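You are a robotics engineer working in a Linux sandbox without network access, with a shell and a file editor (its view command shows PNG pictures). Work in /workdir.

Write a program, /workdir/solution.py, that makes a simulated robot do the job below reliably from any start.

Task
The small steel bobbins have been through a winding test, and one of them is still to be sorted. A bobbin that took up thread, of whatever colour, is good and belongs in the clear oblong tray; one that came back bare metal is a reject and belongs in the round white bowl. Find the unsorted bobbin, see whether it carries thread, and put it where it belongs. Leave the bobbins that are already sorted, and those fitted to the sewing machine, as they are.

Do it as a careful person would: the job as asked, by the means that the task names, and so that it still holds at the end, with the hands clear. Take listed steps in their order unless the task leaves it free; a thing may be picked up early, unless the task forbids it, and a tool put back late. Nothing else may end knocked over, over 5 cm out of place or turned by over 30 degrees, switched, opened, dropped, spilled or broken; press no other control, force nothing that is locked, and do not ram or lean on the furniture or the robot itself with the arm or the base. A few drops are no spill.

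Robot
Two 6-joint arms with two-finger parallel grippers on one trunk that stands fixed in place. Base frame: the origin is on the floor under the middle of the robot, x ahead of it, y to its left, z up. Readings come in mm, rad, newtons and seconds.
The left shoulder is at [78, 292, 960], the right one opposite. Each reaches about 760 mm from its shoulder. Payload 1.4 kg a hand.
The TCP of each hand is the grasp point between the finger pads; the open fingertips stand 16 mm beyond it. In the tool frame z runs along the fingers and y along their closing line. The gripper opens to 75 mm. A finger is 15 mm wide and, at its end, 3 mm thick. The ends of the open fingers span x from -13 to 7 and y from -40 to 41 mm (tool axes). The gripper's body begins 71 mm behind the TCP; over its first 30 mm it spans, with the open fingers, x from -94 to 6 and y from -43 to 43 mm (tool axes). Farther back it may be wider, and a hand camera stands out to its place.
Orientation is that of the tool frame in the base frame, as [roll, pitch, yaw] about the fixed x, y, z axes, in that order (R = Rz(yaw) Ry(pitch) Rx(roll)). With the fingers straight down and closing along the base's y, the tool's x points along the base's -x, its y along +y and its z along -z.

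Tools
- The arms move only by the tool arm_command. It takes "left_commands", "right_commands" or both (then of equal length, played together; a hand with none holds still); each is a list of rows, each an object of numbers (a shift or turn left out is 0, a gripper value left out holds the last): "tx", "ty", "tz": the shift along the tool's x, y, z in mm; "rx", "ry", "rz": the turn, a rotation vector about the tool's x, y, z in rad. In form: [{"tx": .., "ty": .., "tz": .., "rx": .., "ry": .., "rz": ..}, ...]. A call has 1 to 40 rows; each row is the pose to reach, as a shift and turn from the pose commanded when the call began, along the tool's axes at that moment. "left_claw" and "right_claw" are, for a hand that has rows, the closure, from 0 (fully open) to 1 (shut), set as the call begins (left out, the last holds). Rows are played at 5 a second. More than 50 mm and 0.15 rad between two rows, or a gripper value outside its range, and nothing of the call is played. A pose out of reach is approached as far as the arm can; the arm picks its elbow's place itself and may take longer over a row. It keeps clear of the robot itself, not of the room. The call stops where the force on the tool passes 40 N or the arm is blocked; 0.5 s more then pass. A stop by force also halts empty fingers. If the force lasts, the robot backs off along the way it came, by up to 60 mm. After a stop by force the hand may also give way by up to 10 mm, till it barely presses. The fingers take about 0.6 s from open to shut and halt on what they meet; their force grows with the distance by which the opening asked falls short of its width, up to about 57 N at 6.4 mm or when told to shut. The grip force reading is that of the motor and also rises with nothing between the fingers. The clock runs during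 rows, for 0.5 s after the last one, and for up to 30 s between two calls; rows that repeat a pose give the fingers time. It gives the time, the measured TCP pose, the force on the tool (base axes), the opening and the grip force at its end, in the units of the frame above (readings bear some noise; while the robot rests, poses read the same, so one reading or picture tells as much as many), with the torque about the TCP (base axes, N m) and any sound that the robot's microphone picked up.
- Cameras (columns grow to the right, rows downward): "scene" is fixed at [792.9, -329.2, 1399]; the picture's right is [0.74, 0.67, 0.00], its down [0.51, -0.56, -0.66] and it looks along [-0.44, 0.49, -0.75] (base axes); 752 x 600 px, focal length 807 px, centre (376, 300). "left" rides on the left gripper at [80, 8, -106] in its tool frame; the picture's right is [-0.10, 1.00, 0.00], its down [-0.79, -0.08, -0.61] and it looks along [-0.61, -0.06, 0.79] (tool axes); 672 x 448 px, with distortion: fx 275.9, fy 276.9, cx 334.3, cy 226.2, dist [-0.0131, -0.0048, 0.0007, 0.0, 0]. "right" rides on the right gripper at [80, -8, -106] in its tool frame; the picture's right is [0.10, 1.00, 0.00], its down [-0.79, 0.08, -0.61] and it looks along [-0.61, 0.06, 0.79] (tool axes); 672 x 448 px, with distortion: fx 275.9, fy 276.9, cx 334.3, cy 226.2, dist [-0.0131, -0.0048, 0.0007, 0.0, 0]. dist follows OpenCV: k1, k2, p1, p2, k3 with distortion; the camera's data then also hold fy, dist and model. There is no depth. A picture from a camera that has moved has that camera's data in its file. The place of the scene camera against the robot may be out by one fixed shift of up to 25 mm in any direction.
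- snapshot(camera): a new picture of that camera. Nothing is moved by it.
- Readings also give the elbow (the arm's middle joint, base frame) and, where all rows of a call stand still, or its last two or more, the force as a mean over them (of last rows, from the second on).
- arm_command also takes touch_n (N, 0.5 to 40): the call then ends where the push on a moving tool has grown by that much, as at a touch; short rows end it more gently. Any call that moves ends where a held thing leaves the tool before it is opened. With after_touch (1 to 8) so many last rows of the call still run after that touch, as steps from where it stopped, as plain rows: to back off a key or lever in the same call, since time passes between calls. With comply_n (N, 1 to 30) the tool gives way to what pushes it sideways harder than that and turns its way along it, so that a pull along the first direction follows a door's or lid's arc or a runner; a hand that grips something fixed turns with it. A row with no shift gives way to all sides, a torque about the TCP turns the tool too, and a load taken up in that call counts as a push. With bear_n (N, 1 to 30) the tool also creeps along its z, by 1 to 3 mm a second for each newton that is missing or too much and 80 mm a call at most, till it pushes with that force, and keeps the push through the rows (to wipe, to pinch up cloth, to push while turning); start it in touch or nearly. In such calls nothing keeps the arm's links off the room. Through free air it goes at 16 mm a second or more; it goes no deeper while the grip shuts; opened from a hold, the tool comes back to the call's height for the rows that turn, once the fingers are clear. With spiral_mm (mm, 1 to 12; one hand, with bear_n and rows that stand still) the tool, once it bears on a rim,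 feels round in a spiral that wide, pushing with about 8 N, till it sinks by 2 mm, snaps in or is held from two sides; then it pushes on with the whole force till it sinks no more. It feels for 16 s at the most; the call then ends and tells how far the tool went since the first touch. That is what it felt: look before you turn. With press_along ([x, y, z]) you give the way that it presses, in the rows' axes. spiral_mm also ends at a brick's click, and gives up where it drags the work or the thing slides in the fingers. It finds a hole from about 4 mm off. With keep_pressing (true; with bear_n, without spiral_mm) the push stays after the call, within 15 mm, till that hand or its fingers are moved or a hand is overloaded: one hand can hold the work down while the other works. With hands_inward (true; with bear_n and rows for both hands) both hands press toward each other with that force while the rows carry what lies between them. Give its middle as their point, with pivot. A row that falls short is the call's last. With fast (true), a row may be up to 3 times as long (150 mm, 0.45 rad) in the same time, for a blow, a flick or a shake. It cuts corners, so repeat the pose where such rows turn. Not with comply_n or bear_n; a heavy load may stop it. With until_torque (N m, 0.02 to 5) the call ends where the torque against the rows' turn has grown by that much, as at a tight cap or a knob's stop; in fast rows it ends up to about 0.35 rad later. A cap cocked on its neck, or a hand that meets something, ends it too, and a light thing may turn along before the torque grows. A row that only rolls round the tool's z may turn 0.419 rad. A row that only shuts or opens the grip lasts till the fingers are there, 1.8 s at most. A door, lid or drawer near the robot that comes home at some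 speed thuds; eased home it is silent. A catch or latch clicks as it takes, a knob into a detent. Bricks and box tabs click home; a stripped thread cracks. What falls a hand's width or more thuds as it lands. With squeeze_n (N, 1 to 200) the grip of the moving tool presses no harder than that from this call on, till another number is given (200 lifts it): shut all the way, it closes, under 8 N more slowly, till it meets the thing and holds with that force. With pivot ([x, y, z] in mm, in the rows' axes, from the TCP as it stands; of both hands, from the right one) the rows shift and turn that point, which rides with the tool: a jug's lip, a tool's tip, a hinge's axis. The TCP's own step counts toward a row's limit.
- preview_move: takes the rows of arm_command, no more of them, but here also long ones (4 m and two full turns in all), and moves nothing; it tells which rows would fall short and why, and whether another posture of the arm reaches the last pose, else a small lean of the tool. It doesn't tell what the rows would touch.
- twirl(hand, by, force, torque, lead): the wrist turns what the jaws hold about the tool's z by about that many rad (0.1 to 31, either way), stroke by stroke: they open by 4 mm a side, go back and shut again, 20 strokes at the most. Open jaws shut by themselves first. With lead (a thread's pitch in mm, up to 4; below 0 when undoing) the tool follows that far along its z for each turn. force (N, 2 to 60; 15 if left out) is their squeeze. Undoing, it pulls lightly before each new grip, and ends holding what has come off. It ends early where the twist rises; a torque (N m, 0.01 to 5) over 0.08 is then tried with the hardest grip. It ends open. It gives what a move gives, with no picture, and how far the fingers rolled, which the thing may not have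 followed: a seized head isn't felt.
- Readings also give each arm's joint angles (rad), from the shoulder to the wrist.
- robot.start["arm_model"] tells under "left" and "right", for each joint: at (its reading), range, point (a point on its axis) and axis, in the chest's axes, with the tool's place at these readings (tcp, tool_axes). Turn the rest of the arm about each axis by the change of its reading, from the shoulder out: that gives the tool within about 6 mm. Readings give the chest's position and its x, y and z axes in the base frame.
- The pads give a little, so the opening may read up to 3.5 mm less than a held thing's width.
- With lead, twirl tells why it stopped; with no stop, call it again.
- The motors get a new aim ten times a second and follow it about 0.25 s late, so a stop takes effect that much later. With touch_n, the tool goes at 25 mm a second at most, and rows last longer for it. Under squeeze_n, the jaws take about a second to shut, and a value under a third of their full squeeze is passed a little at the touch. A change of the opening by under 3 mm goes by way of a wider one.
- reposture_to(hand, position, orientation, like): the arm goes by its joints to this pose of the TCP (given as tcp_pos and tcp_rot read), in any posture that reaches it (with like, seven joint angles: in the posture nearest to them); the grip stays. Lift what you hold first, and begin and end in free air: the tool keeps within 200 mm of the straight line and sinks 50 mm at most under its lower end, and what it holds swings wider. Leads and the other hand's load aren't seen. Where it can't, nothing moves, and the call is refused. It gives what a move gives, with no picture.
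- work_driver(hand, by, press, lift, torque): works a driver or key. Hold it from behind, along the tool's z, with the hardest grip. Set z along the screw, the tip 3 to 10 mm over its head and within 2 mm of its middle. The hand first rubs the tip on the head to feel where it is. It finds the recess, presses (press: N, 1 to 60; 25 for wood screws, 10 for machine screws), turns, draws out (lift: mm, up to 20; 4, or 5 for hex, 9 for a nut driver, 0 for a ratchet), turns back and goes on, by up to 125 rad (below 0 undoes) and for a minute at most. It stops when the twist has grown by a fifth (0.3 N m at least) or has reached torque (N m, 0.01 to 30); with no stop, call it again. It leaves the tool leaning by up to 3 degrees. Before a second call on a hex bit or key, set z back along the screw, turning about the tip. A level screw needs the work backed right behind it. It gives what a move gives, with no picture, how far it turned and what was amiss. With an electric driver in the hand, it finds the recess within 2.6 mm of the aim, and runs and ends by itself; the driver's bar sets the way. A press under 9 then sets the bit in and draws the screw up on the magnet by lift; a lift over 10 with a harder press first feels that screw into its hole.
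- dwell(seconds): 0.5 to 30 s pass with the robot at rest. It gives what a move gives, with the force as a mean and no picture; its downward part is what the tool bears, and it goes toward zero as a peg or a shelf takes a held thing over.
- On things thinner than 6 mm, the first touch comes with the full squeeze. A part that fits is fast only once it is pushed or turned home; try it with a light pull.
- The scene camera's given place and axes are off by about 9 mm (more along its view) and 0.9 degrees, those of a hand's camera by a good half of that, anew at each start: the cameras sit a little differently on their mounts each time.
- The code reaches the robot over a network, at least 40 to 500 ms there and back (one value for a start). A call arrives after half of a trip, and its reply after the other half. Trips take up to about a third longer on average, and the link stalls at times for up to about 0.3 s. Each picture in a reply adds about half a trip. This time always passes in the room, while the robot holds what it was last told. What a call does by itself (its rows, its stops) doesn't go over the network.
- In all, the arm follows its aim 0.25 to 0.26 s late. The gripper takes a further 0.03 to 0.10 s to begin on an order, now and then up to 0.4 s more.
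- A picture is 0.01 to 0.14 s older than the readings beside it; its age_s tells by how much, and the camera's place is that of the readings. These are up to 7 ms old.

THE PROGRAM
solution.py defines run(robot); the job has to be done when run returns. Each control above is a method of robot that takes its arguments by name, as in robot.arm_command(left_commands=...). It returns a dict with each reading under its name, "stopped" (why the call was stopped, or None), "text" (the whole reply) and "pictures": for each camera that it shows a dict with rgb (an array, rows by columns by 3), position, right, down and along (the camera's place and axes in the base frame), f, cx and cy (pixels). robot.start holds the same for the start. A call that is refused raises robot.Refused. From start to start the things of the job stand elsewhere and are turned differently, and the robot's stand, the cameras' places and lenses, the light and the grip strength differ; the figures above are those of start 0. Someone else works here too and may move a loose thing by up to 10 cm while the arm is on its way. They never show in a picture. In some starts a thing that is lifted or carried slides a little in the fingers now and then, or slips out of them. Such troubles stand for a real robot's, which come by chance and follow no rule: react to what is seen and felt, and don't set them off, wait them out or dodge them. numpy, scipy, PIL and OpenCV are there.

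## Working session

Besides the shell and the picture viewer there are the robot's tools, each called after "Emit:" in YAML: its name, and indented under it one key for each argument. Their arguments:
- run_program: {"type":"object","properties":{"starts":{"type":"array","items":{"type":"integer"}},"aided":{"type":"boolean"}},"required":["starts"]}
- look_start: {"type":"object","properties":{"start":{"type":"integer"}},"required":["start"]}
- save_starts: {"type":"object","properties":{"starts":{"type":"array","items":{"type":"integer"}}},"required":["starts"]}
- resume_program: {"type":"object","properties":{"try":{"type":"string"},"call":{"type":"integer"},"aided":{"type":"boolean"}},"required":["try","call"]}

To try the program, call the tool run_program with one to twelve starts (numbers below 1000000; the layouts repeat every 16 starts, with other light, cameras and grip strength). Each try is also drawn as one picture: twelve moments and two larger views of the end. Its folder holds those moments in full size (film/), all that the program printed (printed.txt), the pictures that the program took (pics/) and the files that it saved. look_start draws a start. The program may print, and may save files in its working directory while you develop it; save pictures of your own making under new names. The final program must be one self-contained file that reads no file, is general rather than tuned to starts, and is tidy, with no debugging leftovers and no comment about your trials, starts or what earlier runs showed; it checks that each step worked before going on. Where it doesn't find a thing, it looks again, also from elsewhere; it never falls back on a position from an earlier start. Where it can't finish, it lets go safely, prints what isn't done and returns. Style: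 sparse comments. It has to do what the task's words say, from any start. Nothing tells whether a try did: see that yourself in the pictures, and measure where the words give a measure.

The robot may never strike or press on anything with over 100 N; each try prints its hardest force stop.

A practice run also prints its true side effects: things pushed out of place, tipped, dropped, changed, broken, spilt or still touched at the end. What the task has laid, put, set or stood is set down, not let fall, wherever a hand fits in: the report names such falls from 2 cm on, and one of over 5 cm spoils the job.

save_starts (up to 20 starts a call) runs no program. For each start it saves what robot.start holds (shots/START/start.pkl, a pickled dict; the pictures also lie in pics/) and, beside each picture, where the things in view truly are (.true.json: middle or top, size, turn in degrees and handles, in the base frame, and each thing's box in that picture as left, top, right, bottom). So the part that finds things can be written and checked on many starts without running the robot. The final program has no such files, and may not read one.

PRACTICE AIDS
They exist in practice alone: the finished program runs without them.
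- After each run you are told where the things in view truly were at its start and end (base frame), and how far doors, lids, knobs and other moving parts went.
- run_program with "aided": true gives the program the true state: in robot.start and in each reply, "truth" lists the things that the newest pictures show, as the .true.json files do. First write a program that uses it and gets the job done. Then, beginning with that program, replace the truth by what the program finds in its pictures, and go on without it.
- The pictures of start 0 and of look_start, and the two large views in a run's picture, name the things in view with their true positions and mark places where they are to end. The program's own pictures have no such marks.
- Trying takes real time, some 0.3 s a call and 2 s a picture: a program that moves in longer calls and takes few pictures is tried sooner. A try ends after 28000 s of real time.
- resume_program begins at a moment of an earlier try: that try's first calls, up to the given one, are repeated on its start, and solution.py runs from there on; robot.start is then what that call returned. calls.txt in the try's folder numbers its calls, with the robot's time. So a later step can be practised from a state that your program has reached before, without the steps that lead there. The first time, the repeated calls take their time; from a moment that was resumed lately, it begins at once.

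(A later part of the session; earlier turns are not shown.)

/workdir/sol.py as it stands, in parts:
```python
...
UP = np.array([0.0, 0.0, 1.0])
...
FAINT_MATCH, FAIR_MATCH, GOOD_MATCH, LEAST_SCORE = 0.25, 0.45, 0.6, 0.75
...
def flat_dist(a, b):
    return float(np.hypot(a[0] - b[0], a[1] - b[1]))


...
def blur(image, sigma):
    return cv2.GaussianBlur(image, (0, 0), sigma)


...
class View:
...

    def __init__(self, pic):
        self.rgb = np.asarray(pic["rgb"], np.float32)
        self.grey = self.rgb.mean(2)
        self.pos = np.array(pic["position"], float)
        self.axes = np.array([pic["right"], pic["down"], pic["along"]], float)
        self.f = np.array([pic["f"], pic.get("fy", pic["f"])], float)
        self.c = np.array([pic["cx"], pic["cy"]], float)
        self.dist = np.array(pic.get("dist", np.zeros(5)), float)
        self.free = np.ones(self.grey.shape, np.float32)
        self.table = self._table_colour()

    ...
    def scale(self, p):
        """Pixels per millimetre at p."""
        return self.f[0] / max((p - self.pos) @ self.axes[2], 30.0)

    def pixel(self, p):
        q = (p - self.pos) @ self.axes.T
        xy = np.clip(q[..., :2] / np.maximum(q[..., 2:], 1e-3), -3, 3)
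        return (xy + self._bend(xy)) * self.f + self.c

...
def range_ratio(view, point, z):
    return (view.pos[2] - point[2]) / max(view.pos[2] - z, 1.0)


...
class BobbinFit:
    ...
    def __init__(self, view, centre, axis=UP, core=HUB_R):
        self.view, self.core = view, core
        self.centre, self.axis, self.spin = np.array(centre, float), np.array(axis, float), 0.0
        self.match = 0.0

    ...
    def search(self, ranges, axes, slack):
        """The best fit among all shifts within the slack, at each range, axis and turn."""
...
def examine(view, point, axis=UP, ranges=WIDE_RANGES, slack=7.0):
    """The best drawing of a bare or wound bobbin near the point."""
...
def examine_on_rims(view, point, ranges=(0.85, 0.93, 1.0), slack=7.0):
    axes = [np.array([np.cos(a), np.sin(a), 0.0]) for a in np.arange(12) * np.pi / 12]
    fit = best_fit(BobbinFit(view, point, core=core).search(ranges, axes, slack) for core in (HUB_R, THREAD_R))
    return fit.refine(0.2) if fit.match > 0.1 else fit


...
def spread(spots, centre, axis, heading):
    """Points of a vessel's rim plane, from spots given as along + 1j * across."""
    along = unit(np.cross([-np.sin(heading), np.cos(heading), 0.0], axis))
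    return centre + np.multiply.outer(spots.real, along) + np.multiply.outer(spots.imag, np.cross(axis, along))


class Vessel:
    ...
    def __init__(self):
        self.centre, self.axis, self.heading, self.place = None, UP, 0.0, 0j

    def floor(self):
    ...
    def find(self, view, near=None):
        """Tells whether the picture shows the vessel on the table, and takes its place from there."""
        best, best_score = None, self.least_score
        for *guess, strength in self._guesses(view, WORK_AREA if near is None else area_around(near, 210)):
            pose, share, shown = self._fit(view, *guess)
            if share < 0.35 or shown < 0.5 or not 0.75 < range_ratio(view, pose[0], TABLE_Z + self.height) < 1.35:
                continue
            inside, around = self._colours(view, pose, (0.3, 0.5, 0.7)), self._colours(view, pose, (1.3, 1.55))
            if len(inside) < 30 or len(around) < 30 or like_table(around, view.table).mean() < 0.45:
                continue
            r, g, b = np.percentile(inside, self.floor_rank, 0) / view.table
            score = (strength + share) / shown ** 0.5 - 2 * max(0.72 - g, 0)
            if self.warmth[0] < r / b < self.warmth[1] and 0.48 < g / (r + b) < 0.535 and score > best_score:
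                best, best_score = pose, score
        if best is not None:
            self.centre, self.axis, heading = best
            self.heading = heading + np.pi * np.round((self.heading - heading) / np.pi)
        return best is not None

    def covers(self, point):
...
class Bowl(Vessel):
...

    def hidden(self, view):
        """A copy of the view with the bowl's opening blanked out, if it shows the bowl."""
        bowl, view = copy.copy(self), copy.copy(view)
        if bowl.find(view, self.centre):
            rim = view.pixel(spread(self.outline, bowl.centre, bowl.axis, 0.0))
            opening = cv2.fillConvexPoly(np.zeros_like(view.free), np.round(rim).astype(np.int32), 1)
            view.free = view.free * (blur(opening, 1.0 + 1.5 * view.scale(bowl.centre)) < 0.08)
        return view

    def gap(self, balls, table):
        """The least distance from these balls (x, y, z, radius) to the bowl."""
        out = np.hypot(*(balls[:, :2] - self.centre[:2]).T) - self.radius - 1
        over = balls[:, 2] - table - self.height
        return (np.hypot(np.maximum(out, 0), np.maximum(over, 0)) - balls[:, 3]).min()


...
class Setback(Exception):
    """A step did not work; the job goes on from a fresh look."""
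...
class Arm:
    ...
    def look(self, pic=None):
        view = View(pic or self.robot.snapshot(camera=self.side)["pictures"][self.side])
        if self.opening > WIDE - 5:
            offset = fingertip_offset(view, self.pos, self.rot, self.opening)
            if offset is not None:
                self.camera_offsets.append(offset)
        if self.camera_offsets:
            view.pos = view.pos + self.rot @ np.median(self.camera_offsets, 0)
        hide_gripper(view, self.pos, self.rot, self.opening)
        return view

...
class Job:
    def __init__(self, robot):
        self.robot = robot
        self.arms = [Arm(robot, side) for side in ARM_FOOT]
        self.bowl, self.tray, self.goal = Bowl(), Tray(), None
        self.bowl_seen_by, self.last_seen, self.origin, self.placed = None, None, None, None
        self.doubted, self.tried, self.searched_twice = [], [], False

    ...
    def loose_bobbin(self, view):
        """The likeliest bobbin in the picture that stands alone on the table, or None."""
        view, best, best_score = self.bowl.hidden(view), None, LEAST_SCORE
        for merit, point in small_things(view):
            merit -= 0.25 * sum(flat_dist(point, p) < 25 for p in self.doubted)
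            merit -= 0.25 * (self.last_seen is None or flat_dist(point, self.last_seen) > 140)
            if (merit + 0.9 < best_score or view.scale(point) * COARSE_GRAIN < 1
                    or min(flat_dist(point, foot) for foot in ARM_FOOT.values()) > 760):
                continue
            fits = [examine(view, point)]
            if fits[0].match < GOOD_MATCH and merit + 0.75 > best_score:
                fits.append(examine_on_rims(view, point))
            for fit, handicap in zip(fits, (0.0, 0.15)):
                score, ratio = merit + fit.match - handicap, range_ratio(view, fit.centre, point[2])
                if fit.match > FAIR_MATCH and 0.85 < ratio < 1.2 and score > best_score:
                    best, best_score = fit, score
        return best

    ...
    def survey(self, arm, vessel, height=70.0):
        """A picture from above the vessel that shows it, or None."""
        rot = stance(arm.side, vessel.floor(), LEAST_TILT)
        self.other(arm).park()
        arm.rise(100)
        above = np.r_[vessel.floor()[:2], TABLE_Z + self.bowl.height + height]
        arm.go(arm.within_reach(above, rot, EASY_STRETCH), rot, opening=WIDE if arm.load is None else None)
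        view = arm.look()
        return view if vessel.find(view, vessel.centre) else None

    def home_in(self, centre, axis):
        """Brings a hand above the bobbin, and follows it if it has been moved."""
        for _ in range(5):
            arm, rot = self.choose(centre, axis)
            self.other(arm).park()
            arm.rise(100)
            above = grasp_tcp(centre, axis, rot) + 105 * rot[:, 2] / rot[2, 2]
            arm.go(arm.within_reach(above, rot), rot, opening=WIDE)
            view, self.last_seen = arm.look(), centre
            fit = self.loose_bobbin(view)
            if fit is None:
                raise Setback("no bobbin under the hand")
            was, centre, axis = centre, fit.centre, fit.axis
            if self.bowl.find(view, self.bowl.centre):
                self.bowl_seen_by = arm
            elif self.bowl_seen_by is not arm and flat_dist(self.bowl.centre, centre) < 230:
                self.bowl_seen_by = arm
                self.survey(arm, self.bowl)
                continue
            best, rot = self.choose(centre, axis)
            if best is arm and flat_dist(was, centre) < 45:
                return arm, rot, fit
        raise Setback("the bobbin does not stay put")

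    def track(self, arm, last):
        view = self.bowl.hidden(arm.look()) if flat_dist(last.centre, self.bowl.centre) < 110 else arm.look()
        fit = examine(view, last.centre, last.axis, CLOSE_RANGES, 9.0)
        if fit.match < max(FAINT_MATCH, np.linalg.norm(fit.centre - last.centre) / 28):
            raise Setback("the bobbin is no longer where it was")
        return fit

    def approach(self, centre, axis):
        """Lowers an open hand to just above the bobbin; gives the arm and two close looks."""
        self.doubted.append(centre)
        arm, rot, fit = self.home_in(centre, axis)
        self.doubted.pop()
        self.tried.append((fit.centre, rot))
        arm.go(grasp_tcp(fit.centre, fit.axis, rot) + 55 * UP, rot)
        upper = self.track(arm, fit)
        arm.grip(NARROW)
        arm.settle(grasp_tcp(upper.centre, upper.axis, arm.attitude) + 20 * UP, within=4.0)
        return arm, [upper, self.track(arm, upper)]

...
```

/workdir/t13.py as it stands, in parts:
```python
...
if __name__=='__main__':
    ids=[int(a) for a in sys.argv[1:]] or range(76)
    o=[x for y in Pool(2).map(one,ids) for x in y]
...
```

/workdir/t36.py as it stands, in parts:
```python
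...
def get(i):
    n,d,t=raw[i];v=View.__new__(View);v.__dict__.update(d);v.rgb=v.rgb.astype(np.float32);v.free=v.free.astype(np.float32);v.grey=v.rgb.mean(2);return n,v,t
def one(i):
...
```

View /workdir/v/t.png

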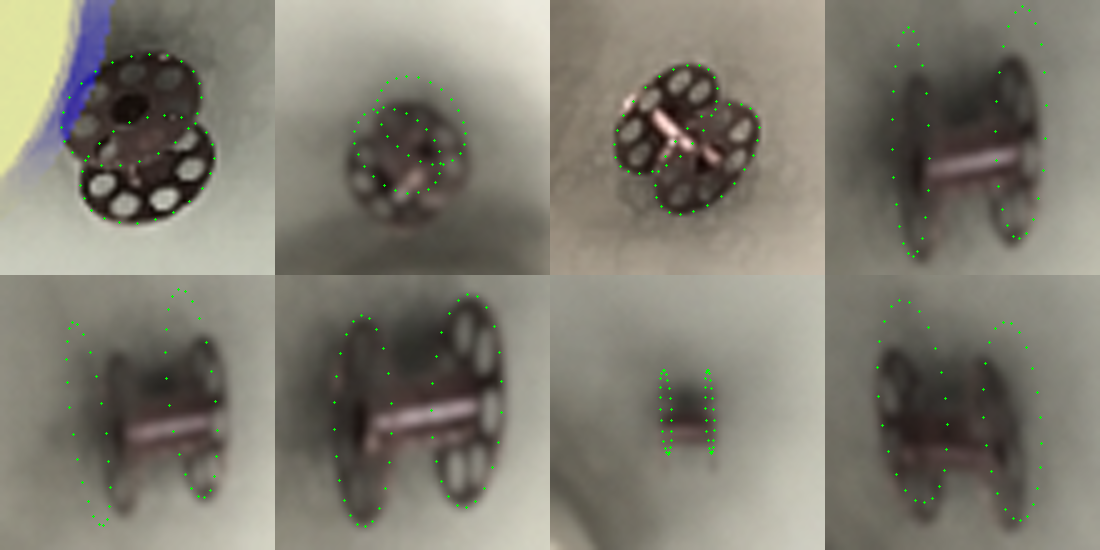

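```bash
cd /workdir && python3 - <<'EOF'
s=open('p1.py').read()
s=s.replace('''    def __init__(self, pic):
        self.rgb = np.asarray''','''    def __init__(self, pic, hand=None):
        self.hand = hand
        self.rgb = np.asarray''')
open('p1.py','w').write(s)
s=open('p2.py').read()
a=s.index('    def hidden');b=s.index('    def gap')
s=s[:a]+'''    def blank_out(self, view):
        """Leaves the bowl's opening out of what is fitted in this view."""
        if self.find(view, self.centre):
            rim = view.pixel(spread(self.outline, self.centre, self.axis, 0.0))
            opening = cv2.fillConvexPoly(np.zeros_like(view.free), np.round(rim).astype(np.int32), 1)
            view.free[blur(opening, 1.0 + 1.5 * view.scale(self.centre)) > 0.08] = 0

'''+s[b:]
s=s.replace("0.48 < g / (r + b) < 0.535","0.475 < g / (r + b) < 0.535")
s=s.replace('''        self.centre, self.axis, self.heading, self.place = None, UP, 0.0, 0j
''','''        self.centre, self.axis, self.heading, self.place, self.seen_by = None, UP, 0.0, 0j, None
''')
s=s.replace('''            self.heading = heading + np.pi * np.round((self.heading - heading) / np.pi)
''','''            self.heading = heading + np.pi * np.round((self.heading - heading) / np.pi)
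            self.seen_by = view.hand if np.linalg.norm(self.centre - view.pos) < 360 else None
''')
open('p2.py','w').write(s)
s=open('p4.py').read()
s=s.replace('''["pictures"][self.side])
        if self.opening''','''["pictures"][self.side], self.side)
        if self.opening''')
open('p4.py','w').write(s)
s=open('p5.py').read()
s=s.replace("self.bowl_seen_by, self.last_seen, self.origin, self.placed = None, None, None, None","self.last_seen, self.origin, self.placed = None, None, None")
s=s.replace('''        view, best, best_score = self.bowl.hidden(view), None, LEAST_SCORE
''','''        self.bowl.blank_out(view)
        best, best_score = None, LEAST_SCORE
''')
s=s.replace('''            fits = [examine(view, point)]
            if fits[0].match < GOOD_MATCH and merit + 0.75 > best_score:
                fits.append(examine_on_rims(view, point))
            for fit, handicap in zip(fits, (0.0, 0.15)):
                score, ratio = merit + fit.match - handicap, range_ratio(view, fit.centre, point[2])
                if fit.match > FAIR_MATCH and 0.85 < ratio < 1.2 and score > best_score:
                    best, best_score = fit, score
''','''            for search, upright, handicap in ((examine, 1.0, 0.0), (examine_on_rims, 0.0, 0.15)):
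                fit = search(view, point)
                score = merit + fit.match - handicap
                if (fit.match > FAIR_MATCH and 0.85 < range_ratio(view, fit.centre, point[2]) < 1.2
                        and abs(np.arcsin(fit.axis[2]) - np.arcsin(upright)) < 0.17 and score > best_score):
                    best, best_score = fit, score
                if merit + 0.7 < best_score or (best is fit and fit.match > GOOD_MATCH):
                    break
''')
s=s.replace('''            view, self.last_seen = arm.look(), centre
            fit = self.loose_bobbin(view)
            if fit is None:
                raise Setback("no bobbin under the hand")
            was, centre, axis = centre, fit.centre, fit.axis
            if self.bowl.find(view, self.bowl.centre):
                self.bowl_seen_by = arm
            elif self.bowl_seen_by is not arm and flat_dist(self.bowl.centre, centre) < 230:
                self.bowl_seen_by = arm
                self.survey(arm, self.bowl)
                continue
''','''            self.last_seen = was = centre
            fit = self.loose_bobbin(arm.look())
            if fit is None:
                raise Setback("no bobbin under the hand")
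            centre, axis = fit.centre, fit.axis
            if self.bowl.seen_by != arm.side and flat_dist(self.bowl.centre, centre) < 230:
                self.bowl.seen_by = arm.side
                self.survey(arm, self.bowl)
                continue
''')
s=s.replace('''        view = self.bowl.hidden(arm.look()) if flat_dist(last.centre, self.bowl.centre) < 110 else arm.look()
''','''        view = arm.look()
        if flat_dist(last.centre, self.bowl.centre) < 110:
            self.bowl.blank_out(view)
''')
s=s.replace('''        self.doubted.append(centre)
        arm, rot, fit = self.home_in(centre, axis)
        self.doubted.pop()
''','''        try:
            arm, rot, fit = self.home_in(centre, axis)
        except Setback:
            self.doubted.append(centre)
            raise
''')
open('p5.py','w').write(s)
s=open('bank.py').read()
s=s.replace("v.grey=v.rgb.mean(2)","v.grey=v.rgb.mean(2);v.hand=None");open('bank.py','w').write(s)
s=open('t36.py').read()
s=s.replace("v.grey=v.rgb.mean(2)","v.grey=v.rgb.mean(2);v.hand=None");open('t36.py','w').write(s)
EOF
sh mk.sh >/dev/null 2>&1; python3 -c "import ast;ast.parse(open('solution.py').read())"; grep -n "bowl_seen_by\|hidden(" sol.py
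```

```text
551:    def hidden(self, view):
Traceback (most recent call last):
  File "<string>", line 1, in <module>
    import ast;ast.parse(open('solution.py').read())
               ~~~~~~~~~^^^^^^^^^^^^^^^^^^^^^^^^^^^^
    return compile(source, filename, mode, flags,
                   _feature_version=feature_version, optimize=optimize)
  File "<unknown>", line 512
    fit = least_squares(gaps, x, loss="soft_l1", x_scale=[1, 1, 1, 0.02, 0.02, 0.02])
                                                                                     ^
IndentationError: unindent does not match any outer indentation level
```

Emit:
run_program:
  starts: [100,101,102,103,104,105,106,107,108,109,110,111]

```text
start 100: the program crashed; ended at 0 s after 0 calls; force stops 0; side effects: none; picture: runs/017_start100/film.png
truly, at the start (base frame, mm): empty bobbin middle [340.0, 29.0, 756.0], turned -100.0 degrees; bead bowl top [534.0, -110.0, 754.0], turned 172.0 degrees; thread tension knob middle [616.0, -300.0, 924.0], turned to 135.0 degrees (shut 0.0, open 270.0); bead bowl middle [534.0, -110.0, 771.0], turned 172.0 degrees; spindle cap middle [617.0, -349.0, 925.0], turned -90.0 degrees; top thread bobbin middle [625.0, -349.0, 924.0], turned -90.0 degrees; sewing light button middle [635.0, -392.0, 930.0], slid to -0.0 (shut 0.0, open 2.0); bobbin cover middle [634.0, -270.0, 802.0], slid to 0.0 (shut 0.0, open 34.0); speed switch middle [628.0, -401.0, 905.0], slid to 0.0 (shut 0.0, open 10.0); start and stop button middle [621.0, -400.0, 854.0], slid to -0.0 (shut 0.0, open 2.0); dotted fabric piece middle [661.0, -236.0, 802.0]; floral fabric piece middle [662.0, -235.0, 800.0]; bobbin winder spindle middle [672.0, -382.0, 974.0], turned to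 -0.0 degrees (shut 0.0, open 360.0); presser foot middle [675.0, -271.0, 820.0], slid to 0.5 (shut 0.0, open 7.0); sewing machine middle [664.0, -321.0, 879.0], turned -90.0 degrees; thimble middle [600.0, 290.0, 760.0], turned -90.0 degrees
truly, at the end (base frame, mm): empty bobbin middle [340.0, 29.0, 756.0], turned -100.0 degrees; bead bowl top [534.0, -110.0, 754.0], turned 172.0 degrees; thread tension knob middle [616.0, -300.0, 924.0], turned to 135.0 degrees (shut 0.0, open 270.0); bead bowl middle [534.0, -110.0, 771.0], turned 172.0 degrees; spindle cap middle [617.0, -349.0, 925.0], turned -90.0 degrees; top thread bobbin middle [625.0, -349.0, 924.0], turned -90.0 degrees; sewing light button middle [635.0, -392.0, 930.0], slid to -0.0 (shut 0.0, open 2.0); bobbin cover middle [634.0, -270.0, 802.0], slid to 0.0 (shut 0.0, open 34.0); speed switch middle [628.0, -401.0, 905.0], slid to 0.0 (shut 0.0, open 10.0); start and stop button middle [621.0, -400.0, 854.0], slid to -0.0 (shut 0.0, open 2.0); dotted fabric piece middle [661.0, -236.0, 802.0]; floral fabric piece middle [662.0, -235.0, 800.0]; bobbin winder spindle middle [672.0, -382.0, 974.0], turned to -0.0 degrees (shut 0.0, open 360.0); presser foot middle [675.0, -271.0, 820.0], slid to 0.5 (shut 0.0, open 7.0); sewing machine middle [664.0, -321.0, 879.0], turned -90.0 degrees; thimble middle [600.0, 290.0, 760.0], turned -90.0 degrees
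truly, parts that move: thread tension knob turns from 0 (shut) to 270 (open) degrees: 135 at the start, 135 to 135 on the way, 135 at the end; sewing light button slides from 0 (shut) to 2 (open) mm: -0 at the start, -0 to -0 on the way, -0 at the end; bobbin cover slides from 0 (shut) to 34 (open) mm: 0 at the start, 0 to 0 on the way, 0 at the end; speed switch slides from 0 (shut) to 10 (open) mm: 0 at the start, 0 to 0 on the way, 0 at the end; start and stop button slides from 0 (shut) to 2 (open) mm: -0 at the start, -0 to -0 on the way, -0 at the end; bobbin winder spindle turns from 0 (shut) to 360 (open) degrees: -0 at the start, -0 to -0 on the way, -0 at the end; presser foot slides from 0 (shut) to 7 (open) mm: 0.5 at the start, 0.5 to 0.5 on the way, 0.5 at the end
Traceback (most recent call last):
  File "solution.py", line 512
    fit = least_squares(gaps, x, loss="soft_l1", x_scale=[1, 1, 1, 0.02, 0.02, 0.02])
                                                                                     ^
IndentationError: unindent does not match any outer indentation level

start 101: the program crashed; ended at 0 s after 0 calls; force stops 0; side effects: none; picture: runs/017_start101/film.png
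truly, at the start (base frame, mm): empty bobbin middle [525.0, -31.0, 756.0], turned 84.0 degrees; bead bowl top [573.0, -254.0, 754.0], turned 118.0 degrees; bead bowl middle [573.0, -254.0, 771.0], turned 118.0 degrees; thread tension knob middle [666.0, -350.0, 924.0], turned to 135.0 degrees (shut 0.0, open 270.0); thread take-up lever middle [688.0, -333.0, 942.0], turned to 0.0 degrees (shut 0.0, open 60.0); spindle cap middle [667.0, -399.0, 925.0], turned -90.0 degrees; top thread bobbin middle [675.0, -399.0, 924.0], turned -90.0 degrees; thimble middle [650.0, 240.0, 760.0], turned -90.0 degrees; bobbin cover middle [684.0, -320.0, 802.0], slid to 0.0 (shut 0.0, open 34.0); sewing light button middle [684.0, -442.0, 930.0], slid to -0.0 (shut 0.0, open 2.0); speed switch middle [678.0, -451.0, 905.0], slid to 0.0 (shut 0.0, open 10.0); start and stop button middle [671.0, -450.0, 854.0], slid to -0.0 (shut 0.0, open 2.0)
truly, at the end (base frame, mm): empty bobbin middle [525.0, -31.0, 756.0], turned 84.0 degrees; bead bowl top [573.0, -254.0, 754.0], turned 118.0 degrees; bead bowl middle [573.0, -254.0, 771.0], turned 118.0 degrees; thread tension knob middle [666.0, -350.0, 924.0], turned to 135.0 degrees (shut 0.0, open 270.0); thread take-up lever middle [688.0, -333.0, 942.0], turned to 0.0 degrees (shut 0.0, open 60.0); spindle cap middle [667.0, -399.0, 925.0], turned -90.0 degrees; top thread bobbin middle [675.0, -399.0, 924.0], turned -90.0 degrees; thimble middle [650.0, 240.0, 760.0], turned -90.0 degrees; bobbin cover middle [684.0, -320.0, 802.0], slid to 0.0 (shut 0.0, open 34.0); sewing light button middle [684.0, -442.0, 930.0], slid to -0.0 (shut 0.0, open 2.0); speed switch middle [678.0, -451.0, 905.0], slid to 0.0 (shut 0.0, open 10.0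); start and stop button middle [671.0, -450.0, 854.0], slid to -0.0 (shut 0.0, open 2.0)
truly, parts that move: thread tension knob turns from 0 (shut) to 270 (open) degrees: 135 at the start, 135 to 135 on the way, 135 at the end; thread take-up lever turns from 0 (shut) to 60 (open) degrees: 0 at the start, 0 to 0 on the way, 0 at the end; bobbin cover slides from 0 (shut) to 34 (open) mm: 0 at the start, 0 to 0 on the way, 0 at the end; sewing light button slides from 0 (shut) to 2 (open) mm: -0 at the start, -0 to -0 on the way, -0 at the end; speed switch slides from 0 (shut) to 10 (open) mm: 0 at the start, 0 to 0 on the way, 0 at the end; start and stop button slides from 0 (shut) to 2 (open) mm: -0 at the start, -0 to -0 on the way, -0 at the end
Traceback (most recent call last):
  File "solution.py", line 512
    fit = least_squares(gaps, x, loss="soft_l1", x_scale=[1, 1, 1, 0.02, 0.02, 0.02])
                                                                                     ^
IndentationError: unindent does not match any outer indentation level

start 102: the program crashed; ended at 0 s after 0 calls; force stops 0; side effects: none; picture: runs/017_start102/film.png
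truly, at the start (base frame, mm): empty bobbin middle [352.0, 151.0, 756.0], turned 149.0 degrees; bead bowl top [428.0, -192.0, 754.0], turned -52.0 degrees; bead bowl middle [428.0, -192.0, 771.0], turned -52.0 degrees; thread tension knob middle [616.0, -300.0, 924.0], turned to 135.0 degrees (shut 0.0, open 270.0); thread take-up lever middle [638.0, -283.0, 942.0], turned to 0.0 degrees (shut 0.0, open 60.0); thimble middle [600.0, 290.0, 760.0], turned -90.0 degrees; bobbin cover middle [634.0, -270.0, 802.0], slid to 0.0 (shut 0.0, open 34.0); needle bar middle [670.0, -271.0, 854.0], slid to 0.1 (shut 0.0, open 15.0); sewing light button middle [635.0, -392.0, 930.0], slid to -0.0 (shut 0.0, open 2.0); dotted fabric piece middle [661.0, -236.0, 802.0]; floral fabric piece middle [662.0, -235.0, 800.0]; presser foot middle [675.0, -271.0, 820.0], slid to 0.5 (shut 0.0, open 7.0); sewing machine middle [664.0, -321.0, 879.0], turned -90.0 degrees; marking chalk middle [598.0, 381.0, 753.0], turned -70.0 degrees; bobbin winder spindle middle [672.0, -382.0, 974.0], turned to -0.0 degrees (shut 0.0, open 360.0); presser foot lever middle [708.0, -273.0, 859.0], turned to -0.0 degrees (shut 0.0, open 75.0)
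truly, at the end (base frame, mm): empty bobbin middle [352.0, 151.0, 756.0], turned 149.0 degrees; bead bowl top [428.0, -192.0, 754.0], turned -52.0 degrees; bead bowl middle [428.0, -192.0, 771.0], turned -52.0 degrees; thread tension knob middle [616.0, -300.0, 924.0], turned to 135.0 degrees (shut 0.0, open 270.0); thread take-up lever middle [638.0, -283.0, 942.0], turned to 0.0 degrees (shut 0.0, open 60.0); thimble middle [600.0, 290.0, 760.0], turned -90.0 degrees; bobbin cover middle [634.0, -270.0, 802.0], slid to 0.0 (shut 0.0, open 34.0); needle bar middle [670.0, -271.0, 854.0], slid to 0.1 (shut 0.0, open 15.0); sewing light button middle [635.0, -392.0, 930.0], slid to -0.0 (shut 0.0, open 2.0); dotted fabric piece middle [661.0, -236.0, 802.0]; floral fabric piece middle [662.0, -235.0, 800.0]; presser foot middle [675.0, -271.0, 820.0], slid to 0.5 (shut 0.0, open 7.0); sewing machine middle [664.0, -321.0, 879.0], turned -90.0 degrees; marking chalk middle [598.0, 381.0, 753.0], turned -70.0 degrees; bobbin winder spindle middle [672.0, -382.0, 974.0], turned to -0.0 degrees (shut 0.0, open 360.0); presser foot lever middle [708.0, -273.0, 859.0], turned to -0.0 degrees (shut 0.0, open 75.0)
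truly, parts that move: thread tension knob turns from 0 (shut) to 270 (open) degrees: 135 at the start, 135 to 135 on the way, 135 at the end; thread take-up lever turns from 0 (shut) to 60 (open) degrees: 0 at the start, 0 to 0 on the way, 0 at the end; bobbin cover slides from 0 (shut) to 34 (open) mm: 0 at the start, 0 to 0 on the way, 0 at the end; needle bar slides from 0 (shut) to 15 (open) mm: 0.1 at the start, 0.1 to 0.1 on the way, 0.1 at the end; sewing light button slides from 0 (shut) to 2 (open) mm: -0 at the start, -0 to -0 on the way, -0 at the end; presser foot slides from 0 (shut) to 7 (open) mm: 0.5 at the start, 0.5 to 0.5 on the way, 0.5 at the end; bobbin winder spindle turns from 0 (shut) to 360 (open) degrees: -0 at the start, -0 to -0 on the way, -0 at the end; presser foot lever turns from 0 (shut) to 75 (open) degrees: -0 at the start, -0 to -0 on the way, -0 at the end
Traceback (most recent call last):
  File "solution.py", line 512
    fit = least_squares(gaps, x, loss="soft_l1", x_scale=[1, 1, 1, 0.02, 0.02, 0.02])
                                                                                     ^
IndentationError: unindent does not match any outer indentation level

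start 103: the program crashed; ended at 0 s after 0 calls; force stops 0; side effects: none; picture: runs/017_start103/film.png
truly, at the start (base frame, mm): empty bobbin middle [581.0, 193.0, 756.0], turned 103.0 degrees; bead bowl top [608.0, -108.0, 754.0], turned 145.0 degrees; bead bowl middle [608.0, -108.0, 771.0], turned 145.0 degrees
truly, at the end (base frame, mm): empty bobbin middle [581.0, 193.0, 756.0], turned 103.0 degrees; bead bowl top [608.0, -108.0, 754.0], turned 145.0 degrees; bead bowl middle [608.0, -108.0, 771.0], turned 145.0 degrees
Traceback (most recent call last):
  File "solution.py", line 512
    fit = least_squares(gaps, x, loss="soft_l1", x_scale=[1, 1, 1, 0.02, 0.02, 0.02])
                                                                                     ^
IndentationError: unindent does not match any outer indentation level

start 104: the program crashed; ended at 0 s after 0 calls; force stops 0; side effects: none; picture: runs/017_start104/film.png
truly, at the start (base frame, mm): empty bobbin middle [481.0, 141.0, 756.0], turned 12.0 degrees; bead bowl top [437.0, -167.0, 754.0], turned 72.0 degrees; bead bowl middle [437.0, -167.0, 771.0], turned 72.0 degrees; bobbin cover middle [634.0, -270.0, 802.0], slid to 0.0 (shut 0.0, open 34.0); needle bar middle [670.0, -271.0, 854.0], slid to 0.1 (shut 0.0, open 15.0); dotted fabric piece middle [661.0, -236.0, 802.0]; floral fabric piece middle [662.0, -235.0, 800.0]; sewing light button middle [635.0, -392.0, 930.0], slid to -0.0 (shut 0.0, open 2.0); presser foot middle [675.0, -271.0, 820.0], slid to 0.5 (shut 0.0, open 7.0); sewing machine middle [664.0, -321.0, 879.0], turned -90.0 degrees; presser foot lever middle [708.0, -273.0, 859.0], turned to -0.0 degrees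 (shut 0.0, open 75.0); bobbin winder spindle middle [672.0, -382.0, 974.0], turned to -0.0 degrees (shut 0.0, open 360.0); marking chalk middle [598.0, 381.0, 753.0], turned -70.0 degrees; handwheel middle [666.0, -443.0, 908.0], turned to -0.0 degrees (shut 0.0, open 360.0); thimble middle [600.0, 290.0, 760.0], turned -90.0 degrees
truly, at the end (base frame, mm): empty bobbin middle [481.0, 141.0, 756.0], turned 12.0 degrees; bead bowl top [437.0, -167.0, 754.0], turned 72.0 degrees; bead bowl middle [437.0, -167.0, 771.0], turned 72.0 degrees; bobbin cover middle [634.0, -270.0, 802.0], slid to 0.0 (shut 0.0, open 34.0); needle bar middle [670.0, -271.0, 854.0], slid to 0.1 (shut 0.0, open 15.0); dotted fabric piece middle [661.0, -236.0, 802.0]; floral fabric piece middle [662.0, -235.0, 800.0]; sewing light button middle [635.0, -392.0, 930.0], slid to -0.0 (shut 0.0, open 2.0); presser foot middle [675.0, -271.0, 820.0], slid to 0.5 (shut 0.0, open 7.0); sewing machine middle [664.0, -321.0, 879.0], turned -90.0 degrees; presser foot lever middle [708.0, -273.0, 859.0], turned to -0.0 degrees (shut 0.0, open 75.0); bobbin winder spindle middle [672.0, -382.0, 974.0], turned to -0.0 degrees (shut 0.0, open 360.0); marking chalk middle [598.0, 381.0, 753.0], turned -70.0 degrees; handwheel middle [666.0, -443.0, 908.0], turned to -0.0 degrees (shut 0.0, open 360.0); thimble middle [600.0, 290.0, 760.0], turned -90.0 degrees
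truly, parts that move: bobbin cover slides from 0 (shut) to 34 (open) mm: 0 at the start, 0 to 0 on the way, 0 at the end; needle bar slides from 0 (shut) to 15 (open) mm: 0.1 at the start, 0.1 to 0.1 on the way, 0.1 at the end; sewing light button slides from 0 (shut) to 2 (open) mm: -0 at the start, -0 to -0 on the way, -0 at the end; presser foot slides from 0 (shut) to 7 (open) mm: 0.5 at the start, 0.5 to 0.5 on the way, 0.5 at the end; presser foot lever turns from 0 (shut) to 75 (open) degrees: -0 at the start, -0 to -0 on the way, -0 at the end; bobbin winder spindle turns from 0 (shut) to 360 (open) degrees: -0 at the start, -0 to -0 on the way, -0 at the end; handwheel turns from 0 (shut) to 360 (open) degrees: -0 at the start, -0 to -0 on the way, -0 at the end
Traceback (most recent call last):
  File "solution.py", line 512
    fit = least_squares(gaps, x, loss="soft_l1", x_scale=[1, 1, 1, 0.02, 0.02, 0.02])
                                                                                     ^
IndentationError: unindent does not match any outer indentation level

start 105: the program crashed; ended at 0 s after 0 calls; force stops 0; side effects: none; picture: runs/017_start105/film.png
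truly, at the start (base frame, mm): empty bobbin middle [495.0, 60.0, 756.0], turned -64.0 degrees; bead bowl top [428.0, -225.0, 754.0], turned 132.0 degrees; bead bowl middle [428.0, -225.0, 771.0], turned 132.0 degrees; marking chalk middle [648.0, 331.0, 753.0], turned -70.0 degrees; thread tension knob middle [666.0, -350.0, 924.0], turned to 135.0 degrees (shut 0.0, open 270.0); spindle cap middle [667.0, -399.0, 925.0], turned -90.0 degrees; top thread bobbin middle [675.0, -399.0, 924.0], turned -90.0 degrees; thimble middle [650.0, 240.0, 760.0], turned -90.0 degrees; bobbin cover middle [684.0, -320.0, 802.0], slid to 0.0 (shut 0.0, open 34.0); start and stop button middle [671.0, -450.0, 854.0], slid to -0.0 (shut 0.0, open 2.0); needle bar middle [720.0, -321.0, 854.0], slid to 0.1 (shut 0.0, open 15.0); dotted fabric piece middle [711.0, -286.0, 802.0]; floral fabric piece middle [712.0, -285.0, 800.0]; green sewing button middle [726.0, 304.0, 755.0], turned -32.0 degrees; purple sewing button middle [746.0, 345.0, 755.0], turned -66.0 degrees; presser foot middle [725.0, -321.0, 820.0], slid to 0.5 (shut 0.0, open 7.0)
truly, at the end (base frame, mm): empty bobbin middle [495.0, 60.0, 756.0], turned -64.0 degrees; bead bowl top [428.0, -225.0, 754.0], turned 132.0 degrees; bead bowl middle [428.0, -225.0, 771.0], turned 132.0 degrees; marking chalk middle [648.0, 331.0, 753.0], turned -70.0 degrees; thread tension knob middle [666.0, -350.0, 924.0], turned to 135.0 degrees (shut 0.0, open 270.0); spindle cap middle [667.0, -399.0, 925.0], turned -90.0 degrees; top thread bobbin middle [675.0, -399.0, 924.0], turned -90.0 degrees; thimble middle [650.0, 240.0, 760.0], turned -90.0 degrees; bobbin cover middle [684.0, -320.0, 802.0], slid to 0.0 (shut 0.0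, open 34.0); start and stop button middle [671.0, -450.0, 854.0], slid to -0.0 (shut 0.0, open 2.0); needle bar middle [720.0, -321.0, 854.0], slid to 0.1 (shut 0.0, open 15.0); dotted fabric piece middle [711.0, -286.0, 802.0]; floral fabric piece middle [712.0, -285.0, 800.0]; green sewing button middle [726.0, 304.0, 755.0], turned -32.0 degrees; purple sewing button middle [746.0, 345.0, 755.0], turned -66.0 degrees; presser foot middle [725.0, -321.0, 820.0], slid to 0.5 (shut 0.0, open 7.0)
truly, parts that move: thread tension knob turns from 0 (shut) to 270 (open) degrees: 135 at the start, 135 to 135 on the way, 135 at the end; bobbin cover slides from 0 (shut) to 34 (open) mm: 0 at the start, 0 to 0 on the way, 0 at the end; start and stop button slides from 0 (shut) to 2 (open) mm: -0 at the start, -0 to -0 on the way, -0 at the end; needle bar slides from 0 (shut) to 15 (open) mm: 0.1 at the start, 0.1 to 0.1 on the way, 0.1 at the end; presser foot slides from 0 (shut) to 7 (open) mm: 0.5 at the start, 0.5 to 0.5 on the way, 0.5 at the end
Traceback (most recent call last):
  File "solution.py", line 512
    fit = least_squares(gaps, x, loss="soft_l1", x_scale=[1, 1, 1, 0.02, 0.02, 0.02])
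                                                                                     ^
IndentationError: unindent does not match any outer indentation level

start 106: the program crashed; ended at 0 s after 0 calls; force stops 0; side effects: none; picture: runs/017_start106/film.png
truly, at the start (base frame, mm): empty bobbin middle [519.0, 250.0, 756.0], turned 81.0 degrees; bead bowl top [569.0, -121.0, 754.0], turned -132.0 degrees; bead bowl middle [569.0, -121.0, 771.0], turned -132.0 degrees; thread tension knob middle [666.0, -250.0, 924.0], turned to 135.0 degrees (shut 0.0, open 270.0); spindle cap middle [667.0, -299.0, 925.0], turned -90.0 degrees; top thread bobbin middle [675.0, -299.0, 924.0], turned -90.0 degrees; bobbin cover middle [684.0, -220.0, 802.0], slid to 0.0 (shut 0.0, open 34.0); dotted fabric piece middle [711.0, -186.0, 802.0]; needle bar middle [720.0, -221.0, 854.0], slid to 0.1 (shut 0.0, open 15.0); floral fabric piece middle [712.0, -185.0, 800.0]; sewing light button middle [685.0, -342.0, 930.0], slid to -0.0 (shut 0.0, open 2.0); speed switch middle [678.0, -351.0, 905.0], slid to 0.0 (shut 0.0, open 10.0); start and stop button middle [671.0, -350.0, 854.0], slid to -0.0 (shut 0.0, open 2.0); presser foot middle [725.0, -221.0, 820.0], slid to 0.5 (shut 0.0, open 7.0)
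truly, at the end (base frame, mm): empty bobbin middle [519.0, 250.0, 756.0], turned 81.0 degrees; bead bowl top [569.0, -121.0, 754.0], turned -132.0 degrees; bead bowl middle [569.0, -121.0, 771.0], turned -132.0 degrees; thread tension knob middle [666.0, -250.0, 924.0], turned to 135.0 degrees (shut 0.0, open 270.0); spindle cap middle [667.0, -299.0, 925.0], turned -90.0 degrees; top thread bobbin middle [675.0, -299.0, 924.0], turned -90.0 degrees; bobbin cover middle [684.0, -220.0, 802.0], slid to 0.0 (shut 0.0, open 34.0); dotted fabric piece middle [711.0, -186.0, 802.0]; needle bar middle [720.0, -221.0, 854.0], slid to 0.1 (shut 0.0, open 15.0); floral fabric piece middle [712.0, -185.0, 800.0]; sewing light button middle [685.0, -342.0, 930.0], slid to -0.0 (shut 0.0, open 2.0); speed switch middle [678.0, -351.0, 905.0], slid to 0.0 (shut 0.0, open 10.0); start and stop button middle [671.0, -350.0, 854.0], slid to -0.0 (shut 0.0, open 2.0); presser foot middle [725.0, -221.0, 820.0], slid to 0.5 (shut 0.0, open 7.0)
truly, parts that move: thread tension knob turns from 0 (shut) to 270 (open) degrees: 135 at the start, 135 to 135 on the way, 135 at the end; bobbin cover slides from 0 (shut) to 34 (open) mm: 0 at the start, 0 to 0 on the way, 0 at the end; needle bar slides from 0 (shut) to 15 (open) mm: 0.1 at the start, 0.1 to 0.1 on the way, 0.1 at the end; sewing light button slides from 0 (shut) to 2 (open) mm: -0 at the start, -0 to -0 on the way, -0 at the end; speed switch slides from 0 (shut) to 10 (open) mm: 0 at the start, 0 to 0 on the way, 0 at the end; start and stop button slides from 0 (shut) to 2 (open) mm: -0 at the start, -0 to -0 on the way, -0 at the end; presser foot slides from 0 (shut) to 7 (open) mm: 0.5 at the start, 0.5 to 0.5 on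 the way, 0.5 at the end
Traceback (most recent call last):
  File "solution.py", line 512
    fit = least_squares(gaps, x, loss="soft_l1", x_scale=[1, 1, 1, 0.02, 0.02, 0.02])
                                                                                     ^
IndentationError: unindent does not match any outer indentation level

start 107: the program crashed; ended at 0 s after 0 calls; force stops 0; side effects: none; picture: runs/017_start107/film.png
truly, at the start (base frame, mm): empty bobbin middle [607.0, 100.0, 756.0], turned 118.0 degrees; bead bowl top [541.0, -55.0, 754.0], turned -99.0 degrees; bead bowl middle [541.0, -55.0, 771.0], turned -99.0 degrees; thimble middle [700.0, 240.0, 760.0], turned -90.0 degrees
truly, at the end (base frame, mm): empty bobbin middle [607.0, 100.0, 756.0], turned 118.0 degrees; bead bowl top [541.0, -55.0, 754.0], turned -99.0 degrees; bead bowl middle [541.0, -55.0, 771.0], turned -99.0 degrees; thimble middle [700.0, 240.0, 760.0], turned -90.0 degrees
Traceback (most recent call last):
  File "solution.py", line 512
    fit = least_squares(gaps, x, loss="soft_l1", x_scale=[1, 1, 1, 0.02, 0.02, 0.02])
                                                                                     ^
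IndentationError: unindent does not match any outer indentation level

start 108: the program crashed; ended at 0 s after 0 calls; force stops 0; side effects: none; picture: runs/017_start108/film.png
truly, at the start (base frame, mm): empty bobbin middle [472.0, 2.0, 756.0], turned 129.0 degrees; bead bowl top [407.0, -148.0, 754.0], turned 77.0 degrees; bead bowl middle [407.0, -148.0, 771.0], turned 77.0 degrees; thimble middle [650.0, 240.0, 760.0], turned -90.0 degrees; thread tension knob middle [666.0, -350.0, 924.0], turned to 135.0 degrees (shut 0.0, open 270.0); marking chalk middle [648.0, 331.0, 753.0], turned -70.0 degrees
truly, at the end (base frame, mm): empty bobbin middle [472.0, 2.0, 756.0], turned 129.0 degrees; bead bowl top [407.0, -148.0, 754.0], turned 77.0 degrees; bead bowl middle [407.0, -148.0, 771.0], turned 77.0 degrees; thimble middle [650.0, 240.0, 760.0], turned -90.0 degrees; thread tension knob middle [666.0, -350.0, 924.0], turned to 135.0 degrees (shut 0.0, open 270.0); marking chalk middle [648.0, 331.0, 753.0], turned -70.0 degrees
truly, parts that move: thread tension knob turns from 0 (shut) to 270 (open) degrees: 135 at the start, 135 to 135 on the way, 135 at the end
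Traceback (most recent call last):
  File "solution.py", line 512
    fit = least_squares(gaps, x, loss="soft_l1", x_scale=[1, 1, 1, 0.02, 0.02, 0.02])
                                                                                     ^
IndentationError: unindent does not match any outer indentation level

start 109: the program crashed; ended at 0 s after 0 calls; force stops 0; side effects: none; picture: runs/017_start109/film.png
truly, at the start (base frame, mm): empty bobbin middle [508.0, 197.0, 756.0], turned 99.0 degrees; bead bowl top [444.0, 44.0, 754.0], turned 44.0 degrees; bead bowl middle [444.0, 44.0, 771.0], turned 44.0 degrees; thread tension knob middle [666.0, -250.0, 924.0], turned to 135.0 degrees (shut 0.0, open 270.0); thimble middle [650.0, 340.0, 760.0], turned -90.0 degrees; spindle cap middle [667.0, -299.0, 925.0], turned -90.0 degrees; bobbin cover middle [684.0, -220.0, 802.0], slid to 0.0 (shut 0.0, open 34.0); top thread bobbin middle [675.0, -299.0, 924.0], turned -90.0 degrees; dotted fabric piece middle [711.0, -186.0, 802.0]; floral fabric piece middle [712.0, -185.0, 800.0]; needle bar middle [720.0, -221.0, 854.0], slid to 0.1 (shut 0.0, open 15.0); marking chalk middle [648.0, 431.0, 753.0], turned -70.0 degrees; presser foot middle [725.0, -221.0, 820.0], slid to 0.5 (shut 0.0, open 7.0)
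truly, at the end (base frame, mm): empty bobbin middle [508.0, 197.0, 756.0], turned 99.0 degrees; bead bowl top [444.0, 44.0, 754.0], turned 44.0 degrees; bead bowl middle [444.0, 44.0, 771.0], turned 44.0 degrees; thread tension knob middle [666.0, -250.0, 924.0], turned to 135.0 degrees (shut 0.0, open 270.0); thimble middle [650.0, 340.0, 760.0], turned -90.0 degrees; spindle cap middle [667.0, -299.0, 925.0], turned -90.0 degrees; bobbin cover middle [684.0, -220.0, 802.0], slid to 0.0 (shut 0.0, open 34.0); top thread bobbin middle [675.0, -299.0, 924.0], turned -90.0 degrees; dotted fabric piece middle [711.0, -186.0, 802.0]; floral fabric piece middle [712.0, -185.0, 800.0]; needle bar middle [720.0, -221.0, 854.0], slid to 0.1 (shut 0.0, open 15.0); marking chalk middle [648.0, 431.0, 753.0], turned -70.0 degrees; presser foot middle [725.0, -221.0, 820.0], slid to 0.5 (shut 0.0, open 7.0)
truly, parts that move: thread tension knob turns from 0 (shut) to 270 (open) degrees: 135 at the start, 135 to 135 on the way, 135 at the end; bobbin cover slides from 0 (shut) to 34 (open) mm: 0 at the start, 0 to 0 on the way, 0 at the end; needle bar slides from 0 (shut) to 15 (open) mm: 0.1 at the start, 0.1 to 0.1 on the way, 0.1 at the end; presser foot slides from 0 (shut) to 7 (open) mm: 0.5 at the start, 0.5 to 0.5 on the way, 0.5 at the end
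Traceback (most recent call last):
  File "solution.py", line 512
    fit = least_squares(gaps, x, loss="soft_l1", x_scale=[1, 1, 1, 0.02, 0.02, 0.02])
                                                                                     ^
IndentationError: unindent does not match any outer indentation level

start 110: the program crashed; ended at 0 s after 0 calls; force stops 0; side effects: none; picture: runs/017_start110/film.png
truly, at the start (base frame, mm): empty bobbin middle [429.0, 50.0, 756.0], turned 85.0 degrees; bead bowl top [521.0, -26.0, 754.0], turned 179.0 degrees; bead bowl middle [521.0, -26.0, 771.0], turned 179.0 degrees; thread tension knob middle [666.0, -300.0, 924.0], turned to 135.0 degrees (shut 0.0, open 270.0); spindle cap middle [667.0, -349.0, 925.0], turned -90.0 degrees; top thread bobbin middle [675.0, -349.0, 924.0], turned -90.0 degrees; thimble middle [650.0, 290.0, 760.0], turned -90.0 degrees; bobbin cover middle [684.0, -270.0, 802.0], slid to 0.0 (shut 0.0, open 34.0); dotted fabric piece middle [711.0, -236.0, 802.0]; floral fabric piece middle [712.0, -235.0, 800.0]; needle bar middle [720.0, -271.0, 854.0], slid to 0.1 (shut 0.0, open 15.0)
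truly, at the end (base frame, mm): empty bobbin middle [429.0, 50.0, 756.0], turned 85.0 degrees; bead bowl top [521.0, -26.0, 754.0], turned 179.0 degrees; bead bowl middle [521.0, -26.0, 771.0], turned 179.0 degrees; thread tension knob middle [666.0, -300.0, 924.0], turned to 135.0 degrees (shut 0.0, open 270.0); spindle cap middle [667.0, -349.0, 925.0], turned -90.0 degrees; top thread bobbin middle [675.0, -349.0, 924.0], turned -90.0 degrees; thimble middle [650.0, 290.0, 760.0], turned -90.0 degrees; bobbin cover middle [684.0, -270.0, 802.0], slid to 0.0 (shut 0.0, open 34.0); dotted fabric piece middle [711.0, -236.0, 802.0]; floral fabric piece middle [712.0, -235.0, 800.0]; needle bar middle [720.0, -271.0, 854.0], slid to 0.1 (shut 0.0, open 15.0)
truly, parts that move: thread tension knob turns from 0 (shut) to 270 (open) degrees: 135 at the start, 135 to 135 on the way, 135 at the end; bobbin cover slides from 0 (shut) to 34 (open) mm: 0 at the start, 0 to 0 on the way, 0 at the end; needle bar slides from 0 (shut) to 15 (open) mm: 0.1 at the start, 0.1 to 0.1 on the way, 0.1 at the end
Traceback (most recent call last):
  File "solution.py", line 512
    fit = least_squares(gaps, x, loss="soft_l1", x_scale=[1, 1, 1, 0.02, 0.02, 0.02])
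                                                                                     ^
IndentationError: unindent does not match any outer indentation level

start 111: the program crashed; ended at 0 s after 0 calls; force stops 0; side effects: none; picture: runs/017_start111/film.png
truly, at the start (base frame, mm): empty bobbin middle [633.0, 125.0, 756.0], turned 152.0 degrees; bead bowl top [638.0, -140.0, 754.0], turned 89.0 degrees; bead bowl middle [638.0, -140.0, 771.0], turned 89.0 degrees; thread tension knob middle [716.0, -250.0, 924.0], turned to 135.0 degrees (shut 0.0, open 270.0)
truly, at the end (base frame, mm): empty bobbin middle [633.0, 125.0, 756.0], turned 152.0 degrees; bead bowl top [638.0, -140.0, 754.0], turned 89.0 degrees; bead bowl middle [638.0, -140.0, 771.0], turned 89.0 degrees; thread tension knob middle [716.0, -250.0, 924.0], turned to 135.0 degrees (shut 0.0, open 270.0)
truly, parts that move: thread tension knob turns from 0 (shut) to 270 (open) degrees: 135 at the start, 135 to 135 on the way, 135 at the end
Traceback (most recent call last):
  File "solution.py", line 512
    fit = least_squares(gaps, x, loss="soft_l1", x_scale=[1, 1, 1, 0.02, 0.02, 0.02])
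                                                                                     ^
IndentationError: unindent does not match any outer indentation level
```

```bash
cd /workdir && export OMP_NUM_THREADS=1 OPENBLAS_NUM_THREADS=1 && python3 - <<'EOF'
s=open('p2.py').read()
end="view.free[blur(opening, 1.0 + 1.5 * view.scale(self.centre)) > 0.08] = 0\n\n"
a=s.index(end)+len(end);b=s.index('    def gap(self, balls')
s=s[:a]+s[b:]
open('p2.py','w').write(s)
EOF
cat > mk.sh <<'EOF'
cat p1.py p2.py p3.py p4.py p5.py > sol.py; cat sol.py dbg.py $@ > solution.py; python3 lint.py
EOF
cat > lint.py <<'EOF'
import ast,builtins,re,runpy
src=open('sol.py').read();tree=ast.parse(src);g=runpy.run_path('solution.py')
bound={n.id for n in ast.walk(tree) if isinstance(n,ast.Name) and isinstance(n.ctx,ast.Store)}|{a.arg for a in ast.walk(tree) if isinstance(a,ast.arg)}|{n.name for n in ast.walk(tree) if isinstance(n,(ast.FunctionDef,ast.ClassDef,ast.ExceptHandler))}
used={n.id for n in ast.walk(tree) if isinstance(n,ast.Name) and isinstance(n.ctx,ast.Load)}
print('undefined',[n for n in used if n not in bound and n not in g and not hasattr(builtins,n)],
 'unused',[n for n in bound if n and n!='_' and not n.startswith('__') and len(re.findall(r'\b'+n+r'\b',src))<2],
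 'twice',[k for c in [tree]+[n for n in tree.body if isinstance(n,ast.ClassDef)] for L in [[n.name for n in c.body if isinstance(n,(ast.FunctionDef,ast.ClassDef))]] for k in set(L) if L.count(k)>1],
 'lines',src.count('\n'),'longest',max(map(len,src.splitlines())))
EOF
sh mk.sh; diff bak/p2.py p2.py; sed -i 's/range(76)/range(0,76,5)/' t13.py; python3 t13.py; sed -i 's/range(0,76,5)/range(76)/' t13.py
```

```text
undefined [] unused [] twice [] lines 1113 longest 115
5c5
<         fit = BobbinFit(view, point, axis, core).search(ranges, slack=slack)
---
>         fit = BobbinFit(view, point, axis, core).search(ranges, [axis], slack)
7c7
<         if fit.match > 0.6:
---
>         if fit.match > GOOD_MATCH:
9c9
<     return max(fits, key=lambda f: f.match)
---
>     return best_fit(fits)
14,15c14
<     fits = [BobbinFit(view, point, core=core).search(ranges, axes, slack) for core in (HUB_R, THREAD_R)]
<     fit = max(fits, key=lambda f: f.match)
---
>     fit = best_fit(BobbinFit(view, point, core=core).search(ranges, axes, slack) for core in (HUB_R, THREAD_R))
67c66
<         self.centre, self.axis, self.heading, self.place = None, UP, 0.0, 0j
---
>         self.centre, self.axis, self.heading, self.place, self.seen_by = None, UP, 0.0, 0j, None
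78,81c77,78
<         gx, gy = np.gradient(blur(np.log(colours + 20), 1.0), axis=(0, 1))
<         even, odd, power = [blur(g.sum(2), 1.0)[::2, ::2]
<                             for g in (gx * gx - gy * gy, 2 * gx * gy, gx * gx + gy * gy)]
<         even, odd = [g / (power + 1.5e-4) * seen for g in (even, odd)]
---
>         even, odd, power = [blur(g, 1.0)[::2, ::2] for g in edge_tensor(colours, 1.0)]
>         even, odd = [g / (power + 5e-5) * seen for g in (even, odd)]
146c143
<             if self.warmth[0] < r / b < self.warmth[1] and 0.48 < g / (r + b) < 0.535 and score > best_score:
---
>             if self.warmth[0] < r / b < self.warmth[1] and 0.475 < g / (r + b) < 0.535 and score > best_score:
150a148
>             self.seen_by = view.hand if np.linalg.norm(self.centre - view.pos) < 360 else None
159c157
<     name, height, radius, most_tilt = "bowl", 41.0, 49.0, MOST_TILT
---
>     name, height, radius, hover, most_tilt = "bowl", 41.0, 49.0, 44.0, MOST_TILT
163a162,168
>     def blank_out(self, view):
>         """Leaves the bowl's opening out of what is fitted in this view."""
>         if self.find(view, self.centre):
>             rim = view.pixel(spread(self.outline, self.centre, self.axis, 0.0))
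>             opening = cv2.fillConvexPoly(np.zeros_like(view.free), np.round(rim).astype(np.int32), 1)
>             view.free[blur(opening, 1.0 + 1.5 * view.scale(self.centre)) > 0.08] = 0
> 
172c177
<     name, height, most_tilt = "tray", 10.0, 66.0
---
>     name, height, hover, most_tilt = "tray", 10.0, 70.0, 66.0
scene bobbin missed [] wrong []
   bowl missed [0, 5, 10, 15, 20, 25, 30, 35, 40, 45, 50, 55, 60, 65, 70, 75] wrong [] time 2.8 3.9
   matches [0.74, 0.76, 0.76, 0.79, 0.8, 0.8, 0.83, 0.84, 0.85, 0.87, 0.87, 0.87]
```

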